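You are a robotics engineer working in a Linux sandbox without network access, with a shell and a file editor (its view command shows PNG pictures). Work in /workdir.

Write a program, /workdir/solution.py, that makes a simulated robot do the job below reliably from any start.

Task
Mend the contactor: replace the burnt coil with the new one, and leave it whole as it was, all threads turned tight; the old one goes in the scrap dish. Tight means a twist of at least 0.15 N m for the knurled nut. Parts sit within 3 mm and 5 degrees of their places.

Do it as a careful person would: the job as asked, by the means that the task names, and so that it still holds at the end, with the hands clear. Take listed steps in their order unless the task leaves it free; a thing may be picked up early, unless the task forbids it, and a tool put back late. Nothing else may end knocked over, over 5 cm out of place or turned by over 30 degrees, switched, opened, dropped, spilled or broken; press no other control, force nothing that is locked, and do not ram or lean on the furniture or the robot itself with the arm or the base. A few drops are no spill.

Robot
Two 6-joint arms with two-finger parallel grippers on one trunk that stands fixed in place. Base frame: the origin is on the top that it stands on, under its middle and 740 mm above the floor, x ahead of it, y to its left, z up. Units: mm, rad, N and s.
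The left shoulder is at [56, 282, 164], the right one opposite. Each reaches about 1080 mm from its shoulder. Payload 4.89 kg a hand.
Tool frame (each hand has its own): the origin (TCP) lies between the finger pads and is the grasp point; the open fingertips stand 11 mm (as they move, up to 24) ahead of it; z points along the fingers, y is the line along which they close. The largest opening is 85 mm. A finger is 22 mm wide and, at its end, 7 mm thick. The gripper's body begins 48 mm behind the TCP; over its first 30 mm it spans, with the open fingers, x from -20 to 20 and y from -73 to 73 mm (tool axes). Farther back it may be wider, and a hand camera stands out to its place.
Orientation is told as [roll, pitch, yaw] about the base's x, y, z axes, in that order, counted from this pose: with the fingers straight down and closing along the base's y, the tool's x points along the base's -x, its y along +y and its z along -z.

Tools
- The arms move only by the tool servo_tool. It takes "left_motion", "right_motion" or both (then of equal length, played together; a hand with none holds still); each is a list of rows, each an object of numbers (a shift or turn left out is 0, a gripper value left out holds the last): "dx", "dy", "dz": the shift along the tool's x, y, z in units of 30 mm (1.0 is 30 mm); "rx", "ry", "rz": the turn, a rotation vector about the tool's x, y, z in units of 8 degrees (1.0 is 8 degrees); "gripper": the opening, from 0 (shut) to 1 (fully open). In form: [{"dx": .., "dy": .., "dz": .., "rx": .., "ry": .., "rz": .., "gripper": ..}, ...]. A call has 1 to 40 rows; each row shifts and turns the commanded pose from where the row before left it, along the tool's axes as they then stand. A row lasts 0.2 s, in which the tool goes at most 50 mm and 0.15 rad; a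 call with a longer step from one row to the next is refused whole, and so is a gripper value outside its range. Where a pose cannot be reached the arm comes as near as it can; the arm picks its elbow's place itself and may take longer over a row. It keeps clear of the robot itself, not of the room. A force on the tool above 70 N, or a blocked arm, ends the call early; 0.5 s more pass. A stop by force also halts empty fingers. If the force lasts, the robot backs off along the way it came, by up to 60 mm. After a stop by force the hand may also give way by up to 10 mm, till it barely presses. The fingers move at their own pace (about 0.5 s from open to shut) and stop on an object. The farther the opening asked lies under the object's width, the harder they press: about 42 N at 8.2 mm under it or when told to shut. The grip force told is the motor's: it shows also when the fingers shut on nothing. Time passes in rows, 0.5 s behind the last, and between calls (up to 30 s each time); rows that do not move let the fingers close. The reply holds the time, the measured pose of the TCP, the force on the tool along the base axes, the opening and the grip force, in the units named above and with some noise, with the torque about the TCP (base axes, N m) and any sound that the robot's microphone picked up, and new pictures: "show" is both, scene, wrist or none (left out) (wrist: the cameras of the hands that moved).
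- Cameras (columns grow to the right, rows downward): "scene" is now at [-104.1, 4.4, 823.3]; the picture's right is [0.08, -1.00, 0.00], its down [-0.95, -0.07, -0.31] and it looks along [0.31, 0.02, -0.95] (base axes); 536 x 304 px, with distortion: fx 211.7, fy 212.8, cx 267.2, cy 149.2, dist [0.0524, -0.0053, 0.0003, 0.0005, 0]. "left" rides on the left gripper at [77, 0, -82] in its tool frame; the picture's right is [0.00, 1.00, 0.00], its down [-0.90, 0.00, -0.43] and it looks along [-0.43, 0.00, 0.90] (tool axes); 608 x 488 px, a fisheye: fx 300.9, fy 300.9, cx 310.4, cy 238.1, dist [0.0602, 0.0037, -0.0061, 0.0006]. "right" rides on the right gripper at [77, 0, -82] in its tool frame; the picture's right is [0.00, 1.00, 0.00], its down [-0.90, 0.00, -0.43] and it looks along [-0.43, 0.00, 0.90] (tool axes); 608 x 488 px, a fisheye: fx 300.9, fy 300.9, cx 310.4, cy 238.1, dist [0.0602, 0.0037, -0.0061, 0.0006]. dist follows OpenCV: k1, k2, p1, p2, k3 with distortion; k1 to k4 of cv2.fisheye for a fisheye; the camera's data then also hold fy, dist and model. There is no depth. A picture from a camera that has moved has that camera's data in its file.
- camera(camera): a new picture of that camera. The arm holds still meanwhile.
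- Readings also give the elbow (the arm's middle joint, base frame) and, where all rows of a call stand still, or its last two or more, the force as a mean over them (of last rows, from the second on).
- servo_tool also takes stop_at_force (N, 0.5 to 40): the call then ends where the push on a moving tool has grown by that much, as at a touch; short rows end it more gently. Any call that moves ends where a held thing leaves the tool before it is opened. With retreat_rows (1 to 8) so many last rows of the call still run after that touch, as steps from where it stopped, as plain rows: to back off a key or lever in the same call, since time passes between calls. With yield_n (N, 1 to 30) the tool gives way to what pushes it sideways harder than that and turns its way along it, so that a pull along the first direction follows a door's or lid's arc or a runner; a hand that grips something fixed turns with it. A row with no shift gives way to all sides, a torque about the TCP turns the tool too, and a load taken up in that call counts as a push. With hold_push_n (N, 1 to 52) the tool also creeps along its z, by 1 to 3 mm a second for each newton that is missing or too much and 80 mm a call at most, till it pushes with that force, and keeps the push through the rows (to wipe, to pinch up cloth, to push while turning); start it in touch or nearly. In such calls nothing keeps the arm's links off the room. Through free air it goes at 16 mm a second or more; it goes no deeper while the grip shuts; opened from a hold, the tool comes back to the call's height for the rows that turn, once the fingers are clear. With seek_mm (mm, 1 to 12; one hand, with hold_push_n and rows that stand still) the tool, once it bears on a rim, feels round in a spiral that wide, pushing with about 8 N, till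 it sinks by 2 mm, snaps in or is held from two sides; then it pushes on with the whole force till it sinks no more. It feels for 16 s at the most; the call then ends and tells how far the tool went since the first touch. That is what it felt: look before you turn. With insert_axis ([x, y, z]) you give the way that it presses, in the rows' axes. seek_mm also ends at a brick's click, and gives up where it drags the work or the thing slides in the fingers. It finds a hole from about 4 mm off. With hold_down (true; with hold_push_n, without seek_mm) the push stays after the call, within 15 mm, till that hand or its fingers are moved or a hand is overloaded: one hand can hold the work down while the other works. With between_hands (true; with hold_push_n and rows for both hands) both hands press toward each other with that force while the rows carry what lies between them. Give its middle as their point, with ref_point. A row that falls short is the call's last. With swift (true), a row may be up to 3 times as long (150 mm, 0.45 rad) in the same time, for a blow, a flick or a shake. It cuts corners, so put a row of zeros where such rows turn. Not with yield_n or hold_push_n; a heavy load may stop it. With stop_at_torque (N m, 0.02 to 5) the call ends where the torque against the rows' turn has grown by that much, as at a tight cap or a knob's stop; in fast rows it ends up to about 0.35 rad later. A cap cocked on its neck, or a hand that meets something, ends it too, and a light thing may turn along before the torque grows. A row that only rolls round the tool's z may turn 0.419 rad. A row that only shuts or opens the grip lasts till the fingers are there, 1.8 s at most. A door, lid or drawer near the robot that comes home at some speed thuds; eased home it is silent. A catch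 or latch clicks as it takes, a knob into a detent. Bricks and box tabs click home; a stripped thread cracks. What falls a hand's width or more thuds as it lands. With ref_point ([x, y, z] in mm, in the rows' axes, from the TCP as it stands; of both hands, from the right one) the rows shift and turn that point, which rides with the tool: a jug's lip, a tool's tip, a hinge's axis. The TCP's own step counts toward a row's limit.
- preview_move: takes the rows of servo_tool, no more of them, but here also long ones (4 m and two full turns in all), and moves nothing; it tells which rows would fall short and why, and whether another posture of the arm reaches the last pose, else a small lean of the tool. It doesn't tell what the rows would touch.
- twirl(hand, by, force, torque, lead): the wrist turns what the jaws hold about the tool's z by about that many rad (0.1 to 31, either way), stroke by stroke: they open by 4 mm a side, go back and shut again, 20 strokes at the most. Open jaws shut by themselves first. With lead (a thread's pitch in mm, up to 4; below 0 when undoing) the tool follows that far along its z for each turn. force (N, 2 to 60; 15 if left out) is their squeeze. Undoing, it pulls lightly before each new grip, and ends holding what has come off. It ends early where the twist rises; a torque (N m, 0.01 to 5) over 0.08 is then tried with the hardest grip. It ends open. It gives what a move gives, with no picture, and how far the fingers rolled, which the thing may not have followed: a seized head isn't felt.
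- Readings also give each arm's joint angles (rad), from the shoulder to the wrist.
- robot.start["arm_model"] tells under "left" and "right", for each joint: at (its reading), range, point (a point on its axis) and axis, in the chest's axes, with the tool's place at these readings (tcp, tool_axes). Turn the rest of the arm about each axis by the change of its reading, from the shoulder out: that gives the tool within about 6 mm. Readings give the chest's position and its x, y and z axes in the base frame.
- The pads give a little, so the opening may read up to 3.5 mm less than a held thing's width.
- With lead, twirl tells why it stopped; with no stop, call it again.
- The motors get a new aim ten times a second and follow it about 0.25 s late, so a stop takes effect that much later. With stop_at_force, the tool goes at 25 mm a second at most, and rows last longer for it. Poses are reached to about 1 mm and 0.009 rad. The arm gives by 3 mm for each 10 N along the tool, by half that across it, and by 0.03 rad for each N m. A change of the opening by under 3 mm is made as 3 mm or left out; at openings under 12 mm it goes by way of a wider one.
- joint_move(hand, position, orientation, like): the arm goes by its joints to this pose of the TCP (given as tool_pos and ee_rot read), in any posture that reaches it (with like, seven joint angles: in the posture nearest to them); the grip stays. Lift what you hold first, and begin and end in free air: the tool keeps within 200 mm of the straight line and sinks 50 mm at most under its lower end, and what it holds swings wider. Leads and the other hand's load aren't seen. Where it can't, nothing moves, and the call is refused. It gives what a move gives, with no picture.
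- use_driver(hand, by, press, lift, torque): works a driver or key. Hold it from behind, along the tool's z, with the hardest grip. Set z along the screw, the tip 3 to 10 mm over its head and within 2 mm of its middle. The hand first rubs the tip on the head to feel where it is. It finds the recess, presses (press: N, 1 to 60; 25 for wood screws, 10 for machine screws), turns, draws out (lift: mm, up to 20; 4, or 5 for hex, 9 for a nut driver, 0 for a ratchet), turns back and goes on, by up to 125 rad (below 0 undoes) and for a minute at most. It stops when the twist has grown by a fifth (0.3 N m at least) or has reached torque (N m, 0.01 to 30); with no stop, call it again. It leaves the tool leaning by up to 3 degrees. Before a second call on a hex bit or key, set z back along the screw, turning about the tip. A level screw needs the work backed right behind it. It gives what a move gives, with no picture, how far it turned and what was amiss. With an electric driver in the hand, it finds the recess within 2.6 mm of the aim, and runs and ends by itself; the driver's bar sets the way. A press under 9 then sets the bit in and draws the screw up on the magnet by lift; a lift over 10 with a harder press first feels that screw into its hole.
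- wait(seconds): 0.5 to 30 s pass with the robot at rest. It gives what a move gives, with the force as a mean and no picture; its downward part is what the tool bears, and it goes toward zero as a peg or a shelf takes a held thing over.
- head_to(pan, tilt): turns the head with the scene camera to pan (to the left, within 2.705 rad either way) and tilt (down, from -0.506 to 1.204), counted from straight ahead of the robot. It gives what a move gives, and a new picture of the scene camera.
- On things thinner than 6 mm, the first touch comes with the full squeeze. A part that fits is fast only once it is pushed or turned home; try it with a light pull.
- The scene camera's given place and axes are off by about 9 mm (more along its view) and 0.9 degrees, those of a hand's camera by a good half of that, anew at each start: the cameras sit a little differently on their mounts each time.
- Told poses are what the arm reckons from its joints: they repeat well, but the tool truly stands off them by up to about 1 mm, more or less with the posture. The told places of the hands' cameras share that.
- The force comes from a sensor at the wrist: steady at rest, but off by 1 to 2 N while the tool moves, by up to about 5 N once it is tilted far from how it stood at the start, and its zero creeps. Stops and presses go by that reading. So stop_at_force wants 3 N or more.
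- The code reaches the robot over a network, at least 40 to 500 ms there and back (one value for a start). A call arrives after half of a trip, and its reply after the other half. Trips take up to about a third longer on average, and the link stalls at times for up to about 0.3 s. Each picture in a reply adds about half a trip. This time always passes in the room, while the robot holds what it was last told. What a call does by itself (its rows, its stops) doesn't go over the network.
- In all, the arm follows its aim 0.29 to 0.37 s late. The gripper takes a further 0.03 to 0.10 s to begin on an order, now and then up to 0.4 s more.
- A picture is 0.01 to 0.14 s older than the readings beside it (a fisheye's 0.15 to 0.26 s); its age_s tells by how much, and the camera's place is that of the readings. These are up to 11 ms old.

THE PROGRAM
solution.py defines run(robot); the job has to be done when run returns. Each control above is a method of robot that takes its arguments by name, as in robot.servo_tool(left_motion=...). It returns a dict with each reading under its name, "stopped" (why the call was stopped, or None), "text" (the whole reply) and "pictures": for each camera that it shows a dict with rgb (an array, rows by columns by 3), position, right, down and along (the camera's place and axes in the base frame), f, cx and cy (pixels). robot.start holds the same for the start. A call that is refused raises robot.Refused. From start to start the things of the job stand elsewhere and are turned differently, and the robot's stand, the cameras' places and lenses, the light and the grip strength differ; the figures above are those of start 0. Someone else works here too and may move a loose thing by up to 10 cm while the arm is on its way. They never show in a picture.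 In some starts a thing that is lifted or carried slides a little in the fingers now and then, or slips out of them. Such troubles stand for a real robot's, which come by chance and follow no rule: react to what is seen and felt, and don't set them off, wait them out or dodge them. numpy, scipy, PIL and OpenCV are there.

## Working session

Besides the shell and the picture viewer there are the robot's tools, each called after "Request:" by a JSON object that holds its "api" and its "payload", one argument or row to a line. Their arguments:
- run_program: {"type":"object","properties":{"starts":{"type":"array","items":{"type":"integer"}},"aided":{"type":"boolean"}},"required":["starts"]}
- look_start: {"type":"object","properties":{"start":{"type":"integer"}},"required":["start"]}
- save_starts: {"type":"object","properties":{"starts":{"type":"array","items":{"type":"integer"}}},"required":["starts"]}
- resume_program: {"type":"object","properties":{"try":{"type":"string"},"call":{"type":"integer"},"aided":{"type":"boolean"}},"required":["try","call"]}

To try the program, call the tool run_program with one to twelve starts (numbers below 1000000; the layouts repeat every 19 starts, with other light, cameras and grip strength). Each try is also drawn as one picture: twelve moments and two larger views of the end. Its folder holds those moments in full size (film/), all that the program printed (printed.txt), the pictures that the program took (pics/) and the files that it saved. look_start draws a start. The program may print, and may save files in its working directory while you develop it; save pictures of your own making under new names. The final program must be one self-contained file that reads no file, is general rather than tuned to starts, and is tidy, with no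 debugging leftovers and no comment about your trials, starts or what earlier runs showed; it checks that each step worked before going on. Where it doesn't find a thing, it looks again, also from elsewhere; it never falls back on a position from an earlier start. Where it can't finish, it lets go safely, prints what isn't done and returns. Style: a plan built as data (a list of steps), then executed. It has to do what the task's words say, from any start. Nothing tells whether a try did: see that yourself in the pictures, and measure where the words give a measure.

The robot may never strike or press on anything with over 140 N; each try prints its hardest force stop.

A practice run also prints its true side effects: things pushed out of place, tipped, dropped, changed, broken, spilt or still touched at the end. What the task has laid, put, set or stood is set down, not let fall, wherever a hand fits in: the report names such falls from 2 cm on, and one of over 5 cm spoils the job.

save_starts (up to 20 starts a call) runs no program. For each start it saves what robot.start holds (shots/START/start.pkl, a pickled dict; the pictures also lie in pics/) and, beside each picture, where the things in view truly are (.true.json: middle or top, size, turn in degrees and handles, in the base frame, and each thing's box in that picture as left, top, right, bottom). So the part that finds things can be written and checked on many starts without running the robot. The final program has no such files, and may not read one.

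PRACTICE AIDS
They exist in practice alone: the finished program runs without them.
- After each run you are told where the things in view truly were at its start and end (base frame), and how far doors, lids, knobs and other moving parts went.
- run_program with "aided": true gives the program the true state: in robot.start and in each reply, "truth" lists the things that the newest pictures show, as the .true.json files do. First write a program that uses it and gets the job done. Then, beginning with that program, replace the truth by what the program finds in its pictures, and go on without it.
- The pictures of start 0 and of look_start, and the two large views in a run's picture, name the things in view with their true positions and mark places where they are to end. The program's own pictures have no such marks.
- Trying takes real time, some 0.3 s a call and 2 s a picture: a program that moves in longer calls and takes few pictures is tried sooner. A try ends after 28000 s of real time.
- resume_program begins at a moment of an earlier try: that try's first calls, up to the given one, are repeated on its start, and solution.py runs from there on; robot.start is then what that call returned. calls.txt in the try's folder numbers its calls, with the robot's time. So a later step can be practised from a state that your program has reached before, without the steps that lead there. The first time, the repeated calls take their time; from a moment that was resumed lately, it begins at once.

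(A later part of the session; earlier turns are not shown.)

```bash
        if len(ups) > 1:
            places = np.vstack([places, lying_places(
                model, square_of_points(self.base.place[:2, 3], 70, step, np.arange(25, 130, 18)), ups, turns)])
        evidence = self.evidence(thing, views, model)
        places = climb(evidence, places, np.array([step / 2, step / 2, 0, 0, 0, step / model.radius]))
        return self.sight(thing, evidence, places[:4], [3, 3, 0, 0, 0, 0.05])

    def examine(self, part, views):
        """Makes out from several sides how a part lies; tells whether it could."""
        model, evidence, middle = part.model, self.evidence(part, views), part.middle
        turns, sightings = np.arange(12) * PI / 6, []
        floor = self.DISH_FLOOR * (gaps(DISH.at(self.dish.place), middle * [1, 1, 0]) < 1)
        for up in model.rests:
            places = model.laid(lying_places(model, square_of_points(middle, 30, 6, 0), [up], turns), floor)
            places = climb(evidence, places, np.array([3, 3, 0, 0, 0, 0.15]), count=8)
            sightings += self.sight(part, evidence, places[:2], [2, 2, 0, 0, 0, 0.05])
        if np.linalg.norm((middle - self.base.place[:3, 3])[:2]) < 90:
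            seats = [self.seat(part) @ frame(rise * UP) for rise in (np.arange(0, 6, 2.5) if model.round else [0])]
            sightings += self.sight(part, evidence, seats, [0.7, 0.7, 2 * model.round, 0, 0, 0.02])
        best = max(sightings, key=lambda sighting: sighting.score)
        free = self.sight_freely(part, evidence, middle)
        return self.accept(part, views, free if free.score > best.score + 0.12 else best)

    def sight_freely(self, part, evidence, middle):
        """The best sighting of a part that may lean or hang in any way."""
        model = part.model
        heights = np.arange(8, max(middle[2], 60) + 70, 9)
        places = lying_places(model, square_of_points(middle, 36, 9, heights), DIRECTIONS[5::22], [0, 1, 2])
        middle = carry(climb(evidence, places, np.array([4, 4, 4, 0.4, 0.4, 0.4]), count=10)[0], model.middle)
        places = lying_places(model, square_of_points(middle, 5, 5, middle[2] + np.array([-5, 0, 5])),
                              DIRECTIONS, np.arange(1 if model.round else 12) * PI / 6)
        places = climb(evidence, places, np.array([2.5, 2.5, 2.5, 0.14, 0.14, 0.14]), count=60)
        return self.sight(part, evidence, places[:10], [2, 2, 2, 0.08, 0.08, 0.08])[0]

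    def measure_held(self, part, view, axes):
        """Measures a part in the fingers, along which it may have slid; tells whether it is seen there."""
        model, evidence, known = part.model, self.evidence(part, [view]), part.place
        still = self.sight(part, evidence, [known], [0.7, 0.5, 0.5, 0.005, 0.015, 0.015], axes)[0]
        slides = nudged(known, model, np.outer(np.arange(-14, 36), np.eye(6)[2]), axes)
        slid = self.sight(part, evidence, slides[[np.argmax(evidence[0].score(slides, 1500, 0))]],
                          [0.8, 0.5, 2, 0.01, 0.04, 0.015], axes)[0]
        best = slid if slid.score > still.score + 0.04 else still
        seen = best.colours > 0 and best.edges > part.crisp * 0.9
        if seen:
            part.place = mark_in_front([view], model, best.place, self.scenery(part))
        return seen
E
cat > src/50_planner.py <<'E'

# ---------------------------------------------------------------- planning

def best_first(options, gap_of, least, enough):
    """Of (merit, option) pairs, the options that leave a gap, the best first; wider gaps count up to enough."""
    waiting = []
    for merit, option in sorted(options, key=lambda pair: -pair[0]):
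        while waiting and waiting[-1][0] >= merit + enough:
            yield waiting.pop()[1]
        gap = gap_of(option)
        if gap >= least:
            insort(waiting, (merit + min(gap, enough), option), key=lambda pair: pair[0])
    yield from (option for _, option in reversed(waiting))


def lowest(points, pitch):
    """The height of the lowest of these points of the tool frame, counted from the TCP."""
    return (points @ tool_axes([0, 0, 0, 0, pitch])[2]).min()


@dataclass
class Grasp:
    pose: np.ndarray
    opening: float
    width: float
    hold: np.ndarray
    swing: float = 0.0          # the change of pitch that stands the part up, or brings it nearer to that
    straight: bool = False      # whether the part can go into its seat in this grip


class Planner:
    """Finds clear ways, viewpoints, grasps and free places."""
    HOVER = 36.0
    PITCHES = (0, 0.3, -0.3, 0.55, -0.55, 0.75, -0.75, 0.95, 1.1)

    def __init__(self, hand, idle, bench):
        self.hand, self.idle, self.bench = hand, idle, bench
        self.chance = np.random.default_rng(0)
        self.failed = []

    def obstacles(self, without=None):
        return self.bench.obstacles(without or self.hand.part) + [solid.grown(15) for solid in self.idle.shoulder()]

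    def load(self):
        """Points round the held part, in the tool frame."""
        part = self.hand.part
        if not part:
            return ()
        points = np.vstack([part.model.hull, part.model.skin[0][:150]])
        return carry(self.hand.hold, points + part.doubt * unit(points - part.model.middle))

    def in_reach(self, *poses):
        """Whether the robot itself holds these poses, which lie near each other, to be in reach."""
        aim, first = self.hand.aim, poses[0]
        lead = [np.r_[aim[:2], 350, aim[3:]], np.array([300, 0, 350, np.clip(first[3], -3, 1.5), 0]), raised(first, 120)]
        return self.hand.reaches([*lead, first + [0, 0, 1, 0, 0], *poses], len(lead) + 1)

    def first_in_reach(self, options, poses_of, what):
        for _, option in zip(range(25), options):
            if self.in_reach(*poses_of(option)):
                return option
        raise Failure(f'there is no {what}')

    def detours(self, first, last):
        """Stops to try between two poses at one height, the plainest first."""
        yield []
        base = self.bench.base
        if self.hand.part:
            for side, end in product(SIGNS, (first, last)):
                yield [np.r_[carry(base.place, side * np.array([44, 72, 0]))[:2], end[2:]]]
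        yield [np.r_[first[:3], last[3:]]]
        yield [np.r_[last[:3], first[3:]]]
        for count in (1, 2) * 8:
            stops = first + np.sort(self.chance.random((count, 5)), 0) * (last - first)
            stops[:, :2] += self.chance.normal(0, 70, (count, 2))
            stops[:, 4] *= self.chance.integers(2)
            yield list(stops)

    def way_to(self, goal, width):
        """The stops of the lowest clear way that leads up, across and down to a pose."""
        hand, obstacles, load = self.hand, self.obstacles() + [TABLE], self.load()
        start, goal = hand.aim, np.asarray(goal, float)

        def gap(*stops):
            poses = np.vstack([stops[0]] + [between(a, b, 10, 0.1) for a, b in pairwise(stops)])
            return hand.clearance(poses, width, obstacles, load).min()
        ends = [min(gap(end), 4) - 1 for end in (start, goal)]
        for least, rise in product((6, 2) if hand.part else (12, 4), (0, 15, 30, 45, 60, 85, 120, 170, 240)):
            first, last = (np.r_[end[:2], max(start[2], goal[2]) + rise, end[3:]] for end in (start, goal))
            if min(gap(first), gap(last)) < least or gap(start, first) < ends[0] or gap(last, goal) < ends[1]:
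                continue
            for detour in self.detours(first, last):
                way = [first, *detour, last, goal]
                way = [stop for before, stop in pairwise([start, *way]) if not np.allclose(before, stop)] or [goal]
                if gap(first, *detour, last) >= least and hand.reaches(way):
                    return way
        raise Failure(f'there is no clear way to {np.round(goal, 1)}')

    def visible(self, pose, thing):
        """The share of a thing that the camera should see from a pose."""
        eye = carry(tool_frame(pose), CAMERA_AT)
        ways = thing.middle + 0.45 * thing.model.radius * DIRECTIONS[:60:2] - eye
        depth = cast(self.bench.scenery(thing) + CAMERA_STAND, eye, unit(ways))[0]
        return np.mean(depth > np.linalg.norm(ways, axis=1) - 8)

    def viewpoint(self, thing, others=(), distance=150.0):
        """A pose from which to look at a thing, from another side than from the other poses."""
        hand, obstacles, options = self.hand, self.obstacles() + [TABLE], []
        for yaw, pitch, more in product(np.arange(12) * PI / 6, (0, 0.35, -0.25), (0, 45, 100, 170)):
            axes = tool_axes([0, 0, 0, yaw, pitch])
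            eye = thing.middle - (distance + thing.model.radius + more) * axes @ CAMERA_ALONG
            pose = hand.wound(np.r_[eye - axes @ CAMERA_AT, yaw, pitch])
            novelty = min([np.linalg.norm((tool_axes(other) - axes) @ CAMERA_ALONG) for other in others] + [0.7])
            options.append((80 * self.visible(pose, thing) + 70 * novelty - 0.15 * more - 10 * abs(pitch)
                            - 2 * abs(pose[3] - hand.aim[3]), pose))
        return self.first_in_reach(
            best_first(options, lambda pose: hand.clearance(pose, FULL_OPEN, obstacles)[0], 13, 15),
            lambda pose: [pose], f'place from which to see the {thing.name}')

    def closing_lines(self, part):
        """Lines along which the fingers may close: (merit, line, the part's axis along it or None)."""
        axes = part.place[:3, :3]
        around = [np.array([np.cos(angle), np.sin(angle), 0]) for angle in np.arange(12) * PI / 6]
        if part.model.round and abs(axes[2, 2]) > 0.98:
            return [(0, line, 1) for line in around]
        own = [(unit(np.cross(axes[:, 2], UP)), 1)] if part.model.round else zip(axes.T, range(3))
        return [(2 * (axis == 1) - 20 * abs(line[2]), sign * line, axis) for line, axis in own for sign in SIGNS
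                if abs(line[2]) < 0.6] + [(-30, line, None) for line in around]

    def swings(self, part, place, yaw, axis):
        """Changes of pitch after a grasp, as (merit, swing): they stand the part up or lay it on its side."""
        if axis not in (0, 1):
            return [(0, 0.0)]
        up = turn(-yaw) @ place[:3, 2]
        upright = -np.arctan2(up[0], up[2])
        swings = [(50, upright * (abs(upright) > 0.03)), (0, 0.0)]
        for merit, side in ((30, 1.3), (20, PI / 2)) if part.model.round else ((30, PI / 2),):
            swings += [(merit, wrap(upright + sign * side)) for sign in SIGNS if abs(upright) > side + 0.5]
        return swings

    def grasp_options(self, part):
        """All ways to take a part, as (merit, grasp)."""
        model, options = part.model, []
        for merit, line, axis in self.closing_lines(part):
            yaw, level = np.arctan2(-line[0], line[1]), unit(line * [1, 1, 0])
            pinch = carry(part.place, part.pinch * UP if axis == 1 else model.middle)
            aligned = frame(pinch, Rotation.align_vectors([level], [line])[0].as_matrix()) @ frame(-pinch) @ part.place
            width, spread = np.ptp(carry(aligned, model.hull) @ level), (part.points - pinch) @ level
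            pinch = pinch + (spread.min() + spread.max()) / 2 * level
            swings, tip = self.swings(part, aligned, yaw, axis), fingertip(width)
            for spare in (16, 9):
                opening = min(np.ptp(spread) + spare, FULL_OPEN)
                if opening < np.ptp(spread) + 4:
                    continue
                if axis == 1 and tilt_of(part.place) < 0.06 and (model.round or line @ part.place[:3, 1] > 0):
                    pose = self.hand.wound(np.r_[part.place[:3, 3] + part.grip * UP, yaw, 0])
                    hold = np.linalg.inv(tool_frame(pose)) @ part.place
                    options.append((100 + 0.2 * spare - abs(pose[3]), Grasp(pose, opening, width, hold, straight=True)))
                for pitch in self.PITCHES:
                    axes = tool_axes([0, 0, 0, yaw, pitch])
                    wound = self.hand.wound(np.r_[pinch, yaw, pitch])[3]
                    for overlap, aside in product((24, 16, 10, 6), (0, 6, -6) if pitch else (0,)):
                        pose = np.r_[pinch - axes @ [aside, 0, tip + part.face - overlap], wound, pitch]
                        hold = np.linalg.inv(frame(pose[:3], axes)) @ aligned
                        options += [(merit + gain + 0.2 * spare + 0.6 * overlap - 0.3 * abs(aside) - 0.5 * abs(wound)
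                                     - 4 * (pitch ** 2 + (pitch + swing) ** 2), Grasp(pose, opening, width, hold, swing))
                                    for gain, swing in swings if -0.83 < pitch + swing < 1.17]
        return options

    def grasp(self, part, stand_up=True):
        """The best way to take a part; grasps that have failed before come last."""
        hand, obstacles = self.hand, self.obstacles(part)
        around = obstacles + [solid for solid in part.model.at(part.place) if solid.half.min() > 0.5]

        def gap_of(grasp):
            shut, pitch = gripper_points(round(grasp.width)), grasp.pose[4]
            if grasp.pose[2] + lowest(shut, pitch) < 1.5:
                return -1
            if grasp.swing and lowest(shut, pitch + grasp.swing) < lowest(
                    carry(grasp.hold, part.model.hull), pitch + grasp.swing):
                return -1
            gap = hand.clearance(grasp.pose, grasp.opening, around)[0]
            if gap > 0:
                above = [raised(grasp.pose, by) for by in (10, 22, 35, 50, 70)]
                gap = min(gap, hand.clearance(above, grasp.opening, around).min(),
                          hand.clearance(grasp.pose, grasp.width, obstacles)[0])
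            return gap

        def tries(grasp):
            return sum(np.linalg.norm((grasp.pose - pose) * [1, 1, 1, 40, 40]) < 8 for pose in self.failed)
        options = [(merit - 35 * tries(grasp), grasp) for merit, grasp in self.grasp_options(part)
                   if stand_up or abs(grasp.swing) < 0.5]
        return self.first_in_reach(best_first(options, gap_of, 1.5, 9), lambda grasp: [grasp.pose],
                                   f'room for the fingers round the {part.name}')

    def free_spot(self, part, hold, pitch, near):
        """A pose of the tool that sets a part down on the mat, where it can be taken up again."""
        hand, bench, model = self.hand, self.bench, part.model
        lying = tool_frame([0, 0, 0, 0, pitch]) @ hold
        points, upright = carry(lying, model.hull), tilt_of(lying) < 0.25
        foot = np.r_[carry(lying, model.middle)[:2], points[:, 2].min()]
        radius = np.hypot(*(points - foot)[:, :2].T).max()
        obstacles = self.obstacles(part) + [other.bulk(tool_frame(other.spot) @ other.straight_hold)
                                            for other in bench.parts.values() if other.spot is not None]
        spots = square_of_points(near, 320, 16, 0)
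        patch = (radius + 12) * DIRECTIONS[::3] * [1, 1, 0]
        room = gaps(obstacles, spots + 3 * UP, 150.0) - radius
        usable = (room > 16) & bench.mat.covers(spots[:, None] + patch).all(1)
        aligned = 0.0 if model.round or not upright else yaw_of(bench.base.place) - yaw_of(lying)
        merits = np.minimum(room, 55) - 0.15 * np.linalg.norm((spots - near)[:, :2], axis=1)
        options = [(merit - (12 if upright else 1) * abs(angle), (spot, aligned + angle))
                   for merit, spot in zip(merits[usable], spots[usable]) for angle in np.arange(-3, 5) * PI / 4]

        def poses_of(option):
            spot, yaw = option
            pose = hand.wound(np.r_[spot - turn(yaw) @ foot, yaw, pitch])
            if upright:
                return [pose, hand.wound(np.r_[spot + part.grip * UP, yaw + (not model.round) * yaw_of(lying), 0])]
            return [pose] + [np.r_[spot + 30 * UP, pose[3], lean] for lean in (-0.75, 0, 1.0)]

        def gap_of(option):
            poses = poses_of(option)
            return hand.clearance(poses + [raised(pose, 60) for pose in poses], 2 * radius + 6, obstacles).min()
        return poses_of(self.first_in_reach(best_first(options, gap_of, 7, 28), poses_of,
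                                            f'free place for the {part.name}'))[0]

    def dish_spot(self):
        """A pose of the tool that sets the held part down in the middle of the dish."""
        hand, dish, options = self.hand, self.bench.dish, []
        for yaw, pitch in product(np.arange(12) * PI / 6, [hand.aim[4], 0.3, -0.3, 0.55, -0.55]):
            place = tool_frame([0, 0, 0, yaw + hand.aim[3], pitch]) @ hand.hold
            foot = np.r_[carry(place, hand.part.model.middle)[:2], carry(place, hand.part.model.hull)[:, 2].min()]
            pose = hand.wound(np.r_[dish.place[:3, 3] + Bench.DISH_FLOOR * UP - foot, yaw + hand.aim[3], pitch])
            options.append((-abs(pose[3] - hand.aim[3]) - 80 * abs(pitch - hand.aim[4]), pose))
        obstacles = self.obstacles()
        return self.first_in_reach(
            best_first(options, lambda pose: hand.clearance([raised(pose, 12), raised(pose, 50)], hand.width + 12,
                                                            obstacles).min(), 4, 15),
            lambda pose: [pose], 'way into the dish')

    def stroke_range(self, pose):
        """The yaws between which the hand can turn freely at a nut."""
        hand = self.hand
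        poses = np.tile(pose, (60, 1))
        poses[:, 3] = hand.posture(pose)['heading'][0] + np.linspace(-WRIST_TURN, WRIST_TURN, 60)
        others = [solid for solid in self.obstacles() if np.hypot(*(solid.place[:2, 3] - pose[:2])) > 45]
        for least in (12, 22):
            runs, count = ndimage.label(hand.clearance(poses, 38, others) > least)
            free = poses[runs == 1 + np.argmax(np.bincount(runs)[1:])] if count else []
            if len(free) > 8 and self.in_reach(free[0], free[-1]):
                return free[0, 3], free[-1, 3]
        raise Failure('there is no room to turn the nut')
E
cat > src/60_job.py <<'E'

# ---------------------------------------------------------------- the job

SURVEY_POSES = [(260, 150, 350, 0, 0.2), (260, -40, 350, 0, 0.2), (280, -220, 370, 0, 0.2), (330, 260, 380, 0, 0),
                (240, 40, 380, -1.6, 0), (240, 40, 380, 1.4, 0)]
CALIBRATION_POSES = [(0, -35, 150, 0, 0), (0, 35, 150, 0, 0), (0, 0, 135, 1.3, 0), (10, 0, 190, 0, 0.35),
                     (0, 0, 135, -1.3, 0), (0, 0, 135, -2.6, 0), (0, 0, 130, 0, 0)]
BENCH_MIDDLE = np.array([250.0, 0.0])
NUDGES = [(0, 0), (0, 0), (0.9, 0), (-0.9, 0), (0, 0.9), (0, -0.9), (1.7, 0), (-1.7, 0)]
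THREAD_PITCH = 0.8
TIGHTENING_TORQUE = 0.25
ATTEMPTS = 10


class Job:
    def __init__(self, robot):
        self.robot = robot
        self.hand, self.idle, self.bench = Hand(robot, 'left'), Hand(robot, 'right'), Bench()
        self.planner = Planner(self.hand, self.idle, self.bench)
        self.mount = np.zeros(6)
        self.overviews = []

    # ---- moving and looking

    def travel(self, goal, width=None):
        hand = self.hand
        hand.follow(self.planner.way_to(goal, max(hand.width, width or 0)), width=width)

    def look(self):
        hand = self.hand
        if hand.part:
            hand.part.place = hand.place @ hand.hold
        robot_solids = [solid.at(hand.place) for solid in gripper_solids(hand.width)]
        return View(self.robot.camera(camera=hand.side)['pictures'][hand.side], self.mount,
                    robot_solids + CAMERA_STAND + hand.shoulder() + self.idle.shoulder())

    def look_from(self, pose):
        self.travel(pose, FULL_OPEN)
        view = self.look()
        self.bench.mat.add(view)
        return view

    def spot_on_mat(self, thing, **options):
        """Looks over the bench, from more and more places, till a thing that stands upright is seen."""
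        for count in range(max(len(self.overviews), 2), len(SURVEY_POSES) + 1):
            self.overviews += [self.look_from(pose) for pose in SURVEY_POSES[len(self.overviews):count]]
            best = self.bench.scan(thing, self.overviews, BENCH_MIDDLE, 350, **options)[0]
            if best.colours * count > 0.4 and best.edges > 0.06:
                thing.place, thing.doubt = best.place, 0.0
                return
        self.overviews = []
        raise Failure(f'the {thing.name} is not to be seen')

    def examine(self, part, place):
        """Looks from three sides at the place where a part may lie; tells whether it is there."""
        part.place, part.doubt, poses, views = place, 20.0, [], []
        for _ in range(3):
            poses.append(self.planner.viewpoint(part, poses))
            views.append(self.look_from(poses[-1]))
        return self.bench.examine(part, views)

    def find(self, part):
        """Searches for a part whose place is not known: round where it was last, then everywhere."""
        if not part.doubt:
            return
        bench, last = self.bench, part.model.laid(part.place, 0)
        part.place, part.doubt = last, np.inf
        for pose in [self.planner.viewpoint(part, distance=300.0), *SURVEY_POSES]:
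            view = self.look_from(pose)
            below = view.eye - view.place[:3, 2] * view.eye[2] / view.place[2, 2]
            sightings = bench.scan(part, [view], below, 260, part.model.rests)
            places = [sighting.place for sighting in sightings[:1] if sighting.colours > 0.15]
            if any(self.examine(part, place) for place in places + [bench.seat(part)] * (pose is SURVEY_POSES[0])):
                return
        part.place = last
        raise Failure(f'the {part.name} is not to be seen')

    # ---- handling

    def rise(self, part):
        """Goes straight up till the fingertips are clear of a part."""
        hand = self.hand
        tips = hand.aim[2] + lowest(gripper_points(round(hand.width)), hand.aim[4])
        hand.follow([raised(hand.aim, max(part.points[:, 2].max() + 20 - tips, 5))], step=20)

    def take(self, part, stand_up=True):
        """Takes a part where it is seen to lie, and returns the grasp."""
        hand, bench, planner = self.hand, self.bench, self.planner
        for _ in range(6):
            examined = bool(part.doubt)
            self.find(part)
            grasp, planned = planner.grasp(part, stand_up), part.place
            tips = grasp.pose[2] + lowest(gripper_points(round(grasp.opening)), grasp.pose[4])
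            above = raised(grasp.pose, part.points[:, 2].max() + 18 - tips)
            self.travel(above, grasp.opening)
            if planner.visible(above, part) > 0.7:
                bench.locate(part, [self.look()])
            elif not examined:
                part.doubt = np.inf
            if not part.doubt and shift_between(part.model, planned, part.place) < 3:
                break
        else:
            raise Failure(f'the {part.name} does not stay in sight')
        turned = 0 if part.model.round else yaw_of(part.place @ np.linalg.inv(planned))
        pose = grasp.pose + np.r_[(part.middle - carry(planned, part.model.middle))[:2], 0, turned, 0]
        hand.settle(raised(pose, above[2] - pose[2] - 10))
        planner.failed.append(grasp.pose)
        if hand.lower(pose[2], pose[2], step=8) > 3:
            raise Failure(f'the fingers met something at the {part.name}')
        hand.grip(0)
        if abs(hand.width - grasp.width + 0.5) > 3.5 if grasp.straight else hand.width < 10:
            raise Failure(f'the fingers did not close on the {part.name}')
        hand.part, part.doubt = part, 0.0 if grasp.straight else 8.0
        hand.hold = np.linalg.inv(hand.place) @ part.place if grasp.straight else grasp.hold
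        hand.hold[1, 3] *= not grasp.straight
        self.lift()
        planner.failed.pop()
        return grasp

    def check_hold(self):
        """Checks that the part is still in the fingers, and how; returns how far it has slid."""
        hand = self.hand
        part, before = hand.part, hand.hold
        if hand.width < 8:
            raise Failure(f'the {part.name} has slipped out')
        if part.doubt:
            return 0.0
        if not self.bench.measure_held(part, self.look(), hand.place[:3, :3]):
            part.doubt = 15.0
            return part.doubt
        hand.hold = np.linalg.inv(hand.place) @ part.place
        return shift_between(part.model, before, hand.hold)

    def height_for(self, floor, pitch):
        """The height of the TCP at which the held part stands on a floor."""
        return floor - lowest(carry(self.hand.hold, self.hand.part.model.hull), pitch)

    def lift(self):
        """Draws the held part straight up till it is clear of what it stood on or in."""
        hand, part = self.hand, self.hand.part
        part.place = hand.place @ hand.hold
        clear = Planner.HOVER if not self.bench.on_contactor(part) else 112 if part.doubt else part.entry + 10
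        for _ in range(3):
            start, height = hand.aim[2], self.height_for(clear, hand.aim[4])
            if start > height - 2:
                return
            if hand.feel_to(height, force=25, step=10):
                hand.lower(start, start)
                self.release()
                raise Failure(f'the {part.name} is caught')
            self.check_hold()

    def carry(self, goal_of, firmly=False):
        """Carries the held part to a pose that depends on how it is held, and watches it on the way."""
        hand = self.hand
        for _ in range(4):
            if firmly and not self.held_firmly():
                raise Failure(f'the {hand.part.name} has slid in the fingers')
            way = self.planner.way_to(goal_of(), hand.width)
            stops = [stop for start, end in pairwise([hand.aim, *way]) for stop in between(start, end, 160, 9)]
            for stop in stops:
                hand.follow([stop], step=25)
                if self.check_hold() > 2:
                    break
            else:
                return
        raise Failure(f'the {hand.part.name} keeps sliding in the fingers')

    def held_firmly(self):
        """Whether the held part is known to hang straight and deep enough to be fitted."""
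        hand, part = self.hand, self.hand.part
        offset = np.linalg.inv(part.straight_hold) @ hand.hold
        return (not part.doubt and part.slides[0] < -offset[2, 3] < part.slides[1] and tilt_of(offset) < 0.06
                and (part.model.round or abs(yaw_of(offset)) < 0.1))

    def release(self):
        hand = self.hand
        part, hand.part = hand.part, None
        part.place = hand.place @ hand.hold
        hand.grip(hand.width + 12)
        self.rise(part)
        return part

    def set_down(self, pose, floor=0.0):
        """Sets the held part down by touch, lets go of it and looks at how it lies."""
        hand, part, pitch = self.hand, self.hand.part, pose[4]
        self.carry(lambda: np.r_[pose[:2], self.height_for(Planner.HOVER + part.doubt, pitch), pose[3:]])
        expected = self.height_for(floor, pitch)
        tips_down = floor + 1.5 - lowest(gripper_points(round(hand.width)), pitch)
        early = hand.lower(expected, max(expected - 5 - 3 * part.doubt, tips_down), step=3)
        if early > 6 and not part.doubt and self.check_hold() < 4:
            self.bench.mat.block(pose[:2], 50)
            raise Failure(f'something lies where the {part.name} was to go')
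        self.release()
        rests = part.model.rests @ part.place[:3, :3].T
        level = Rotation.align_vectors([UP], [rests[np.argmax(rests[:, 2])]])[0].as_matrix()
        part.place = part.model.laid(frame(part.middle, level) @ frame(-part.middle) @ part.place, floor)
        if part.doubt or not self.bench.locate(part, [self.look()]):
            part.doubt = np.inf

    def put_aside(self, swing=0.0):
        """Sets the held part down on a free place, turned by a swing of the hand."""
        hand, part = self.hand, self.hand.part
        spot, part.spot = part.spot, None
        if spot is None or part.doubt:
            spot = self.planner.free_spot(part, hand.hold, hand.aim[4] + swing, hand.aim[:3])
        self.set_down(spot)

    def pose_for(self, place):
        """The pose of the tool that brings the held part to a place."""
        hand = self.hand
        yaw = yaw_of(place) - (0 if hand.part.model.round else yaw_of(frame([0, 0, 0], TOOL_DOWN) @ hand.hold))
        pose = hand.wound(np.r_[place[:3, 3], yaw, 0])
        pose[:3] -= tool_axes(pose) @ hand.hold[:3, 3]
        return pose

    def insert(self, part):
        """Lowers the held part into its seat by touch; where it lands on a rim, it aims anew."""
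        hand, bench = self.hand, self.bench
        seat = bench.seat(part)
        sunk = Bench.THREAD * part.model.round
        for nudge in NUDGES:
            def goal(foot):
                return self.pose_for(seat @ frame([*nudge, foot - part.seat[2]]))
            self.carry(lambda: goal(part.entry + 9), firmly=True)
            hand.settle(goal(part.entry + 3))
            expected = goal(part.seat[2] + sunk)[2]
            if hand.lower(expected, expected - 4, force=5, step=3) < 2.5:
                break
            self.check_hold()
            if not part.doubt and part.place[2, 3] < part.seat[2] + sunk + 2:
                break
            self.lift()
        else:
            raise Failure(f'the {part.name} does not go in')
        self.release()
        part.place = seat @ frame(sunk * UP)
        bench.locate(part, [self.look()])

    def straddle(self, nut, end):
        """Brings the open fingers round a nut on its stud; returns the yaws between which they can turn."""
        hand = self.hand
        stroke = self.planner.stroke_range(np.r_[nut.place[:3, 3] + nut.grip * UP, 0, 0])
        self.travel(np.r_[nut.place[:3, 3] + (nut.grip + 28) * UP, stroke[end], 0], 38)
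        if not self.bench.locate(nut, [self.look()]) or not self.bench.seated(nut):
            raise Failure(f'the {nut.name} is not on its stud')
        pose = np.r_[nut.place[:3, 3] + nut.grip * UP, stroke[end], 0]
        hand.settle(raised(pose, 16))
        if hand.lower(pose[2], pose[2], step=8) > 3:
            raise Failure(f'the fingers met something at the {nut.name}')
        return stroke

    def spin(self, rise, low, high):
        """Turns a nut by strokes so that it rises or sinks by so much; ends gripping it."""
        hand, total = self.hand, rise / THREAD_PITCH * 2 * PI
        count = int(np.ceil(abs(total) / (high - low)))
        for _ in range(count):
            begin = (low + high - total / count) / 2
            rows = [{'gripper': 34 / FULL_OPEN}, *hand.rows_to(np.r_[hand.aim[:3], begin, 0]), {}, {'gripper': 0.0},
                    *hand.rows_to(raised(hand.aim, rise / count)),
                    *hand.rows_to(np.r_[hand.aim[:3], begin + total / count, 0]), {}]
            if hand.play(rows) or hand.width < 18:
                raise Failure('the nut does not turn freely in the fingers')

    def recover(self, part):
        """Gets the hand empty and clear after something has gone wrong."""
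        hand = self.hand
        hand.reset()
        if hand.part and hand.width > 8:
            self.check_hold()
            self.lift()
            self.put_aside()
            return
        if hand.part:
            hand.part.place, hand.part = hand.place @ hand.hold, None
        if 8 < hand.width and hand.reading('finger_force') > 10:
            hand.grip(hand.width + 12)
        if part:
            part.doubt = np.inf
        hand.feel_to(hand.aim[2] + 30, force=25, step=10)

    # ---- the steps

    def clear_view(self, _):
        """Raises both hands and takes the idle one out of the way."""
        idle = self.idle
        for hand in (idle, self.hand):
            hand.follow([np.r_[hand.aim[:2], 390, 0, 0]])
        idle.follow([np.r_[idle.hub[:2] + [350, -330 * idle.inward], 390, 0, 0]])
        self.hand.follow([SURVEY_POSES[0]])
        self.hand.reset()

    def calibrate(self, _):
        """Finds the contactor, and measures it and the camera's mount together from several sides."""
        bench, base, views = self.bench, self.bench.base, []
        self.mount[:] = 0
        built_in = [part for name, part in bench.parts.items() if name != 'new coil']
        for thing in (base, *built_in):
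            thing.doubt = np.inf
        self.spot_on_mat(bench.leaflet, turns=np.arange(-3, 4) * 0.12)
        self.spot_on_mat(base, model=WHOLE)
        for pose in CALIBRATION_POSES:
            try:
                views.append(self.look_from(pose + np.r_[base.place[:2, 3], 0, 0, 0]))
            except Failure:
                self.hand.reset()
        for reaches in ((24, 16, 10, 6, 3), (3, 2, 2)):
            place, found = fit_edges(views, WHOLE, base.place, [10, 10, 0, 0, 0, 0.1], [], None, reaches, self.mount)
            base.place = mark_in_front(views, WHOLE, place, [])
        if len(views) < 4 or found < base.crisp:
            raise Failure('the contactor is not seen clearly')
        for part in built_in:
            part.place, part.doubt = bench.seat(part), 0.0

    def survey(self, _):
        """Finds the other things, and keeps places free for the parts that come off."""
        bench = self.bench
        self.spot_on_mat(bench.leaflet, turns=np.arange(-3, 4) * 0.12)
        self.spot_on_mat(bench.dish)
        self.spot_on_mat(bench.parts['new coil'])
        for part in (bench.parts[name] for name in ('cover', 'armature', 'near nut', 'far nut')):
            part.spot = None
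            part.spot = self.planner.free_spot(part, part.straight_hold, 0.0, part.middle)

    def unscrew(self, nut):
        hand, bench = self.hand, self.bench
        self.find(nut)
        if bench.seated(nut):
            stroke = self.straddle(nut, 0)
            left = max(nut.seat[2] + Bench.THREAD - nut.place[2, 3], 0)
            for rise in (left + 0.3, 0.5, 0.7, 1.5):
                self.spin(rise, *stroke)
                gripping = hand.aim
                if not hand.feel_to(gripping[2] + 5, step=1.5):
                    break
                hand.follow([gripping])
            else:
                raise Failure(f'the {nut.name} does not come off')
            hand.part, hand.hold = nut, nut.straight_hold
            self.lift()
            self.put_aside()
        self.remove(nut)

    def remove(self, part):
        for _ in range(4):
            self.find(part)
            if not self.bench.on_contactor(part):
                return
            self.put_aside(self.take(part).swing)
        raise Failure(f'the {part.name} is still on the contactor')

    def scrap(self, part):
        hand, bench, dish = self.hand, self.bench, self.bench.dish
        if dish.doubt:
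            self.overviews = []
            self.spot_on_mat(dish)
        self.find(part)
        if bench.in_dish(part):
            return
        self.take(part, stand_up=False)
        pose, known = self.planner.dish_spot(), dish.place
        self.carry(lambda: np.r_[pose[:2], self.height_for(Planner.HOVER + part.doubt, pose[4]), pose[3:]])
        if not bench.locate(dish, [self.look()], reach=24):
            raise Failure('the dish is not where it was')
        self.set_down(pose + np.r_[(dish.place - known)[:2, 3], 0, 0, 0], Bench.DISH_FLOOR)
        self.find(part)
        if not bench.in_dish(part):
            raise Failure(f'the {part.name} is not in the dish')

    def fit(self, part):
        for _ in range(10):
            self.find(part)
            if self.bench.seated(part):
                return
            grasp = self.take(part)
            if self.held_firmly():
                self.insert(part)
            else:
                self.put_aside(grasp.swing)
        raise Failure(f'the {part.name} is not in its seat')

    def screw_on(self, nut):
        hand, bench = self.hand, self.bench
        self.fit(nut)
        low, high = self.straddle(nut, 1)
        self.spin(-np.clip(nut.place[2, 3] - nut.seat[2] - 0.9, 0, 4.1), low, high)
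        hand.grip(34)
        hand.follow([np.r_[hand.aim[:3], min(high, (low + high) / 2 + 1.6), 0]])
        for _ in range(4):
            hand.reply = self.robot.twirl(hand=hand.side, by=12.0, force=15, torque=TIGHTENING_TORQUE, lead=THREAD_PITCH)
            if hand.reply['stopped']:
                break
        tight = 'torque asked for' in (hand.reply['stopped'] or '')
        hand.reset()
        self.rise(nut)
        if not bench.locate(nut, [self.look()]) or nut.place[2, 3] > nut.seat[2] + 1.5 or not tight:
            raise Failure(f'the {nut.name} is not tight')

    def withdraw(self, _):
        """Takes the hand up and away from the work."""
        self.travel(raised(self.hand.aim, max(250 - self.hand.aim[2], 0)))

    # ---- running the plan

    def do(self, step):
        """Does a step; whenever it goes wrong, it gets the hand clear and begins the step anew."""
        part = self.bench.parts.get(step.part)
        for attempt in range(ATTEMPTS):
            try:
                if attempt:
                    self.recover(part)
                return step.action(self, part)
            except (Failure, self.robot.Refused) as failure:
                trouble = failure
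        raise Failure(str(trouble))

    def give_up(self):
        """Sets down what the hand holds and takes the hand away."""
        for action in (self.recover, self.recover, self.withdraw):
            try:
                action(None)
            except (Failure, self.robot.Refused):
                pass


@dataclass
class Step:
    action: callable
    part: str
    words: str


PLAN = [
    Step(Job.clear_view, None, 'raise the hands'),
    Step(Job.calibrate, None, 'find the contactor'),
    Step(Job.survey, None, 'find the dish and the new coil'),
    Step(Job.unscrew, 'near nut', 'take the near nut off'),
    Step(Job.unscrew, 'far nut', 'take the far nut off'),
    Step(Job.remove, 'cover', 'take the cover off'),
    Step(Job.remove, 'armature', 'take the armature out'),
    Step(Job.scrap, 'burnt coil', 'put the burnt coil in the dish'),
    Step(Job.fit, 'new coil', 'put the new coil in'),
    Step(Job.fit, 'armature', 'put the armature back'),
    Step(Job.fit, 'cover', 'put the cover back'),
    Step(Job.screw_on, 'near nut', 'screw the near nut tight'),
    Step(Job.screw_on, 'far nut', 'screw the far nut tight'),
    Step(Job.withdraw, None, 'take the hand away'),
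]


def run(robot):
    job = Job(robot)
    for number, step in enumerate(PLAN):
        try:
            job.do(step)
        except Failure as failure:
            job.give_up()
            print(f'Stopped: {failure}. Not done: {"; ".join(left.words for left in PLAN[number:])}.')
            return
    print('The contactor is mended.')
E
python - <<'E'
s=open('/workdir/src/25_vision.py').read()
s=s.replace('''    def covers(self, points):''','''    def block(self, middle, reach):
        low, high = (np.rint((middle + sign * reach - self.CORNER) / self.CELL).astype(int) for sign in SIGNS)
        self.free[low[0]:high[0], low[1]:high[1]] = False

    def covers(self, points):''')
open('/workdir/src/25_vision.py','w').write(s)
E
cat > dev/trace.py <<'E'


# ======== dev trace
import pickle, time, traceback, functools
np.set_printoptions(suppress=True, linewidth=200, precision=2)
LOG = open('log.txt', 'w'); JOB = None; DEPTH = [0]; NV = [0]; TRUTH = [None]
SAVE = globals().get('SAVE', 'trouble')
def log(*a, loud=False):
    t = JOB.hand.reply['time_s'] if JOB else 0
    print(f'{t:6.1f} ' + ' ' * DEPTH[0], *a, file=LOG, flush=True)
    if loud: print(t, *a)
def brief(x):
    if isinstance(x, Thing): return x.name
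    if isinstance(x, Step): return x.words
    if isinstance(x, Grasp): return f'Grasp({x.pose} open {x.opening:.0f} w {x.width:.0f} swing {x.swing:.2f} {x.straight})'
    if isinstance(x, Sighting): return f'S({brief(x.place)} c{x.colours:.2f} e{x.edges:.2f})'
    if isinstance(x, View): return f'v{x.n}'
    if isinstance(x, np.ndarray) and x.shape == (4, 4): return f'P({x[:3, 3].round(1)} yaw {np.degrees(yaw_of(x)):.0f} tilt {np.degrees(tilt_of(x)):.0f})'
    if isinstance(x, (list, tuple)): return '[' + ' '.join(brief(y) for y in x[:5]) + ']'
    if isinstance(x, float): return f'{x:.2f}'
    if callable(x): return 'f'
    return str(x).replace('\n', '')[:70]
def traced(cls, name, enter=True):
    f = getattr(cls, name)
    @functools.wraps(f)
    def g(self, *a, **k):
        if enter: log(name, *map(brief, a))
        DEPTH[0] += 1; t0 = time.process_time()
        try: r = f(self, *a, **k)
        except Exception as e:
            if not hasattr(e, 'told'):
                e.told = 1; log('!!', name, type(e).__name__, str(e)[:150], JOB.hand.pose, 'w', JOB.hand.width, loud=True)
                if not isinstance(e, Failure): log(traceback.format_exc(), loud=True)
            raise
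        finally: DEPTH[0] -= 1
        if not enter: log(name, *map(brief, a), '->', brief(r), f'({time.process_time() - t0:.1f}s)')
        return r
    setattr(cls, name, g)
TN = {'near nut': 'knurled nut', 'far nut': 'knurled nut', 'cover': 'contactor cover', 'leaflet': 'contactor leaflet'}
def true_of(thing):
    ts = [t for t in TRUTH[0] or [] if t['name'] == TN.get(thing.name, thing.name)]
    if not ts or thing.place is None: return ''
    t = min(ts, key=lambda t: np.linalg.norm(t['centre'] - thing.middle))
    return f"err {(thing.middle - t['centre']).round(1)} true tilt {t['tilt']} yaw {t['yaw'] + 90}"
_init = Job.__init__
def init(self, robot):
    global JOB
    _init(self, robot); JOB = self
    cam = robot.camera
    def camera(**k):
        r = cam(**k); TRUTH[0] = r.get('truth'); self.last = r; return r
    self.robot = type('R', (), {'camera': staticmethod(camera), '__getattr__': lambda s, n: getattr(robot, n)})()
Job.__init__ = init
_look = Job.look
def look(self):
    v = _look(self); NV[0] += 1; v.n = NV[0]; v.reply = self.last
    v.state = {k: x for k, x in self.hand.reply.items() if k not in ('pictures', 'truth')}
    return v
Job.look = look
def dump(kind, thing, views, **more):
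    b = JOB.bench
    things = {t.name: (t.place, t.doubt) for t in (b.base, b.dish, b.leaflet, *b.parts.values())}
    vs = [dict(picture=v.reply['pictures']['left'], truth=v.reply.get('truth'), state=v.state, solids=[(s.material, s.place, s.half, s.hole, s.round) for s in v.robot_solids]) for v in views]
    pickle.dump(dict(name=thing.name, views=vs, things=things, mount=JOB.mount, border=b.mat.border, free=b.mat.free, **more), open(f'd{views[-1].n:03d}_{kind}_{thing.name.replace(" ", "_")}.pkl', 'wb'))
_accept = Bench.accept
def accept(self, thing, views, s, expected=False):
    r = _accept(self, thing, views, s, expected)
    log('accept' if r else 'REJECT', thing.name, brief(views), brief(s), expected, brief(thing.place), true_of(thing), loud=not r)
    return r
Bench.accept = accept
for _n in ('examine', 'scan', 'locate'):
    def _mk(n):
        f = getattr(Bench, n)
        def g(self, thing, views, *a, **k):
            if n == 'examine' or (n == 'scan' and len(a) > 2) or SAVE == 'all': dump(n, thing, views, args=a[:2])
            before = thing.place, thing.doubt
            r = f(self, thing, views, *a, **k)
            if n == 'locate' and not r and SAVE != 'all':
                after = thing.place, thing.doubt; thing.place, thing.doubt = before; dump(n, thing, views); thing.place, thing.doubt = after
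            return r
        setattr(Bench, n, g)
    _mk(_n)
_held = Bench.measure_held
def held(self, part, view, axes):
    before = part.place; sights = []; _s = self.sight
    self.sight = lambda *a, **k: (sights.append(_s(*a, **k)) or sights[-1])
    r = _held(self, part, view, axes); del self.sight
    h = np.linalg.inv(JOB.hand.place) @ part.place; d = shift_between(part.model, before, part.place)
    log('held' if r and d < 2 else 'SLID' if r else 'UNSEEN', part.name, brief(view), h[:3, 3].round(1), f'tilt {np.degrees(tilt_of(part.place)):.1f}', *[f'c{s[0].colours:.2f} e{s[0].edges:.2f}' for s in sights], 'w', JOB.hand.width, true_of(part), loud=not r or d >= 2)
    if not r or SAVE == 'all':
        after, part.place = part.place, before; dump('held', part, [view], axes=axes); part.place = after
    return r
Bench.measure_held = held
for _n in ('do', 'take', 'lift', 'carry', 'set_down', 'put_aside', 'insert', 'straddle', 'spin', 'recover', 'examine', 'release', 'give_up'): traced(Job, _n)
for _n in ('way_to', 'grasp', 'free_spot', 'viewpoint', 'dish_spot', 'stroke_range'): traced(Planner, _n, False)
traced(Bench, 'scan', False); traced(Bench, 'sight_freely', False); traced(Hand, 'lower', False)
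_reaches = Hand.reaches
def reaches(self, stops, leading=0):
    r = _reaches(self, stops, leading)
    if not r: log('out of reach', brief(stops[leading:]))
    return r
Hand.reaches = reaches
_run = run
def run(robot):
    _run(robot); log('end', 'cpu', round(time.process_time()), 'views', NV[0], 'mount', JOB.mount, loud=True)
E
cat > build.sh <<'E'
#!/bin/bash
# usage: build.sh [dev files...]
cd /workdir; cat src/00_head.py src/15_colours.py src/20_models.py src/25_vision.py src/30_arm.py src/40_bench.py src/50_planner.py src/60_job.py "$@" > solution.py; python -c "import ast;ast.parse(open('solution.py').read())"; wc -l solution.py
E
chmod +x build.sh; ./build.sh; export OMP_NUM_THREADS=1; python - <<'E'
import time; t=time.time()
exec(open('/workdir/solution.py').read()); np.set_printoptions(suppress=True,precision=2,linewidth=200)
print(len(gripper_points(40)))
for m in (NUT,COVER,ARMATURE,NEW_COIL): print(len(m.hull),m.radius,m.rests.tolist().__len__(),m.rests)
print(time.time()-t)
E
./build.sh dev/trace.py
```

```text
/dev/vda        252G  2.9G   79G   4% /
1.5G	runs
1827 solution.py
774
98 18.66480645493009 4 [[ 0.    0.    1.  ]
 [ 0.87  0.    0.49]
 [ 1.    0.   -0.01]
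 [ 0.    0.   -1.  ]]
44 57.980363055089605 6 [[ 0.    0.    1.  ]
 [ 1.   -0.01  0.  ]
 [ 0.    0.   -1.  ]
 [ 0.   -1.    0.  ]
 [-1.   -0.    0.  ]
 [-0.    1.    0.01]]
24 36.000138888620974 18 [[ 0.    0.    1.  ]
 [ 0.65  0.75  0.11]
 [ 0.65 -0.75  0.11]
 [-0.65 -0.75  0.11]
 [-0.65  0.75  0.11]
 [-1.    0.    0.  ]
 [-0.   -0.89  0.46]
 [-0.   -1.   -0.  ]
 [ 0.    0.   -1.  ]
 [ 1.    0.    0.  ]
 [ 0.9  -0.43  0.  ]
 [-0.9  -0.43  0.  ]
 [ 0.92 -0.   -0.4 ]
 [ 0.9   0.43 -0.  ]
 [ 0.    0.89  0.46]
 [ 0.    1.    0.  ]
 [-0.92 -0.   -0.4 ]
 [-0.9   0.43  0.  ]]
16 32.95451410656816 8 [[ 0.    0.    1.  ]
 [ 0.97 -0.    0.24]
 [-0.    1.   -0.  ]
 [-0.98  0.2   0.  ]
 [ 0.98 -0.2   0.  ]
 [-0.   -1.   -0.  ]
 [-0.   -0.   -1.  ]
 [-0.97  0.    0.24]]
1.1920263767242432
1932 solution.py
```

```bash
cd /workdir && wc -l src/* dev/*.py && cat build.sh && ls runs | tail -5 && ls
```

```text
    85 src/00_head.py
    20 src/15_colours.py
   307 src/20_models.py
   343 src/25_vision.py
   177 src/30_arm.py
   183 src/40_bench.py
   252 src/50_planner.py
   460 src/60_job.py
    13 dev/b1.py
     9 dev/b2.py
    16 dev/b3.py
    56 dev/base.py
    55 dev/bundle.py
    44 dev/cal0.py
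    44 dev/colours.py
    17 dev/e1.py
    12 dev/e2.py
    10 dev/e3.py
    40 dev/e4.py
    32 dev/e5.py
    31 dev/e6.py
    23 dev/e7.py
    16 dev/e8.py
    11 dev/e9.py
    55 dev/lib.py
    18 dev/m2.py
    32 dev/meas.py
    23 dev/show.py
     5 dev/t1.py
     8 dev/t2.py
    19 dev/t3.py
    30 dev/t4.py
    38 dev/t5.py
    31 dev/t6.py
   105 dev/trace.py
    42 dev/util.py
  2662 total
#!/bin/bash
# usage: build.sh [dev files...]
cd /workdir; cat src/00_head.py src/15_colours.py src/20_models.py src/25_vision.py src/30_arm.py src/40_bench.py src/50_planner.py src/60_job.py "$@" > solution.py; python -c "import ast;ast.parse(open('solution.py').read())"; wc -l solution.py
014_start7
014_start8
014_start9
015_start14
016_start0
build.sh
dev
old
pics
runs
shots
solution.py
src
start0
tmp
```

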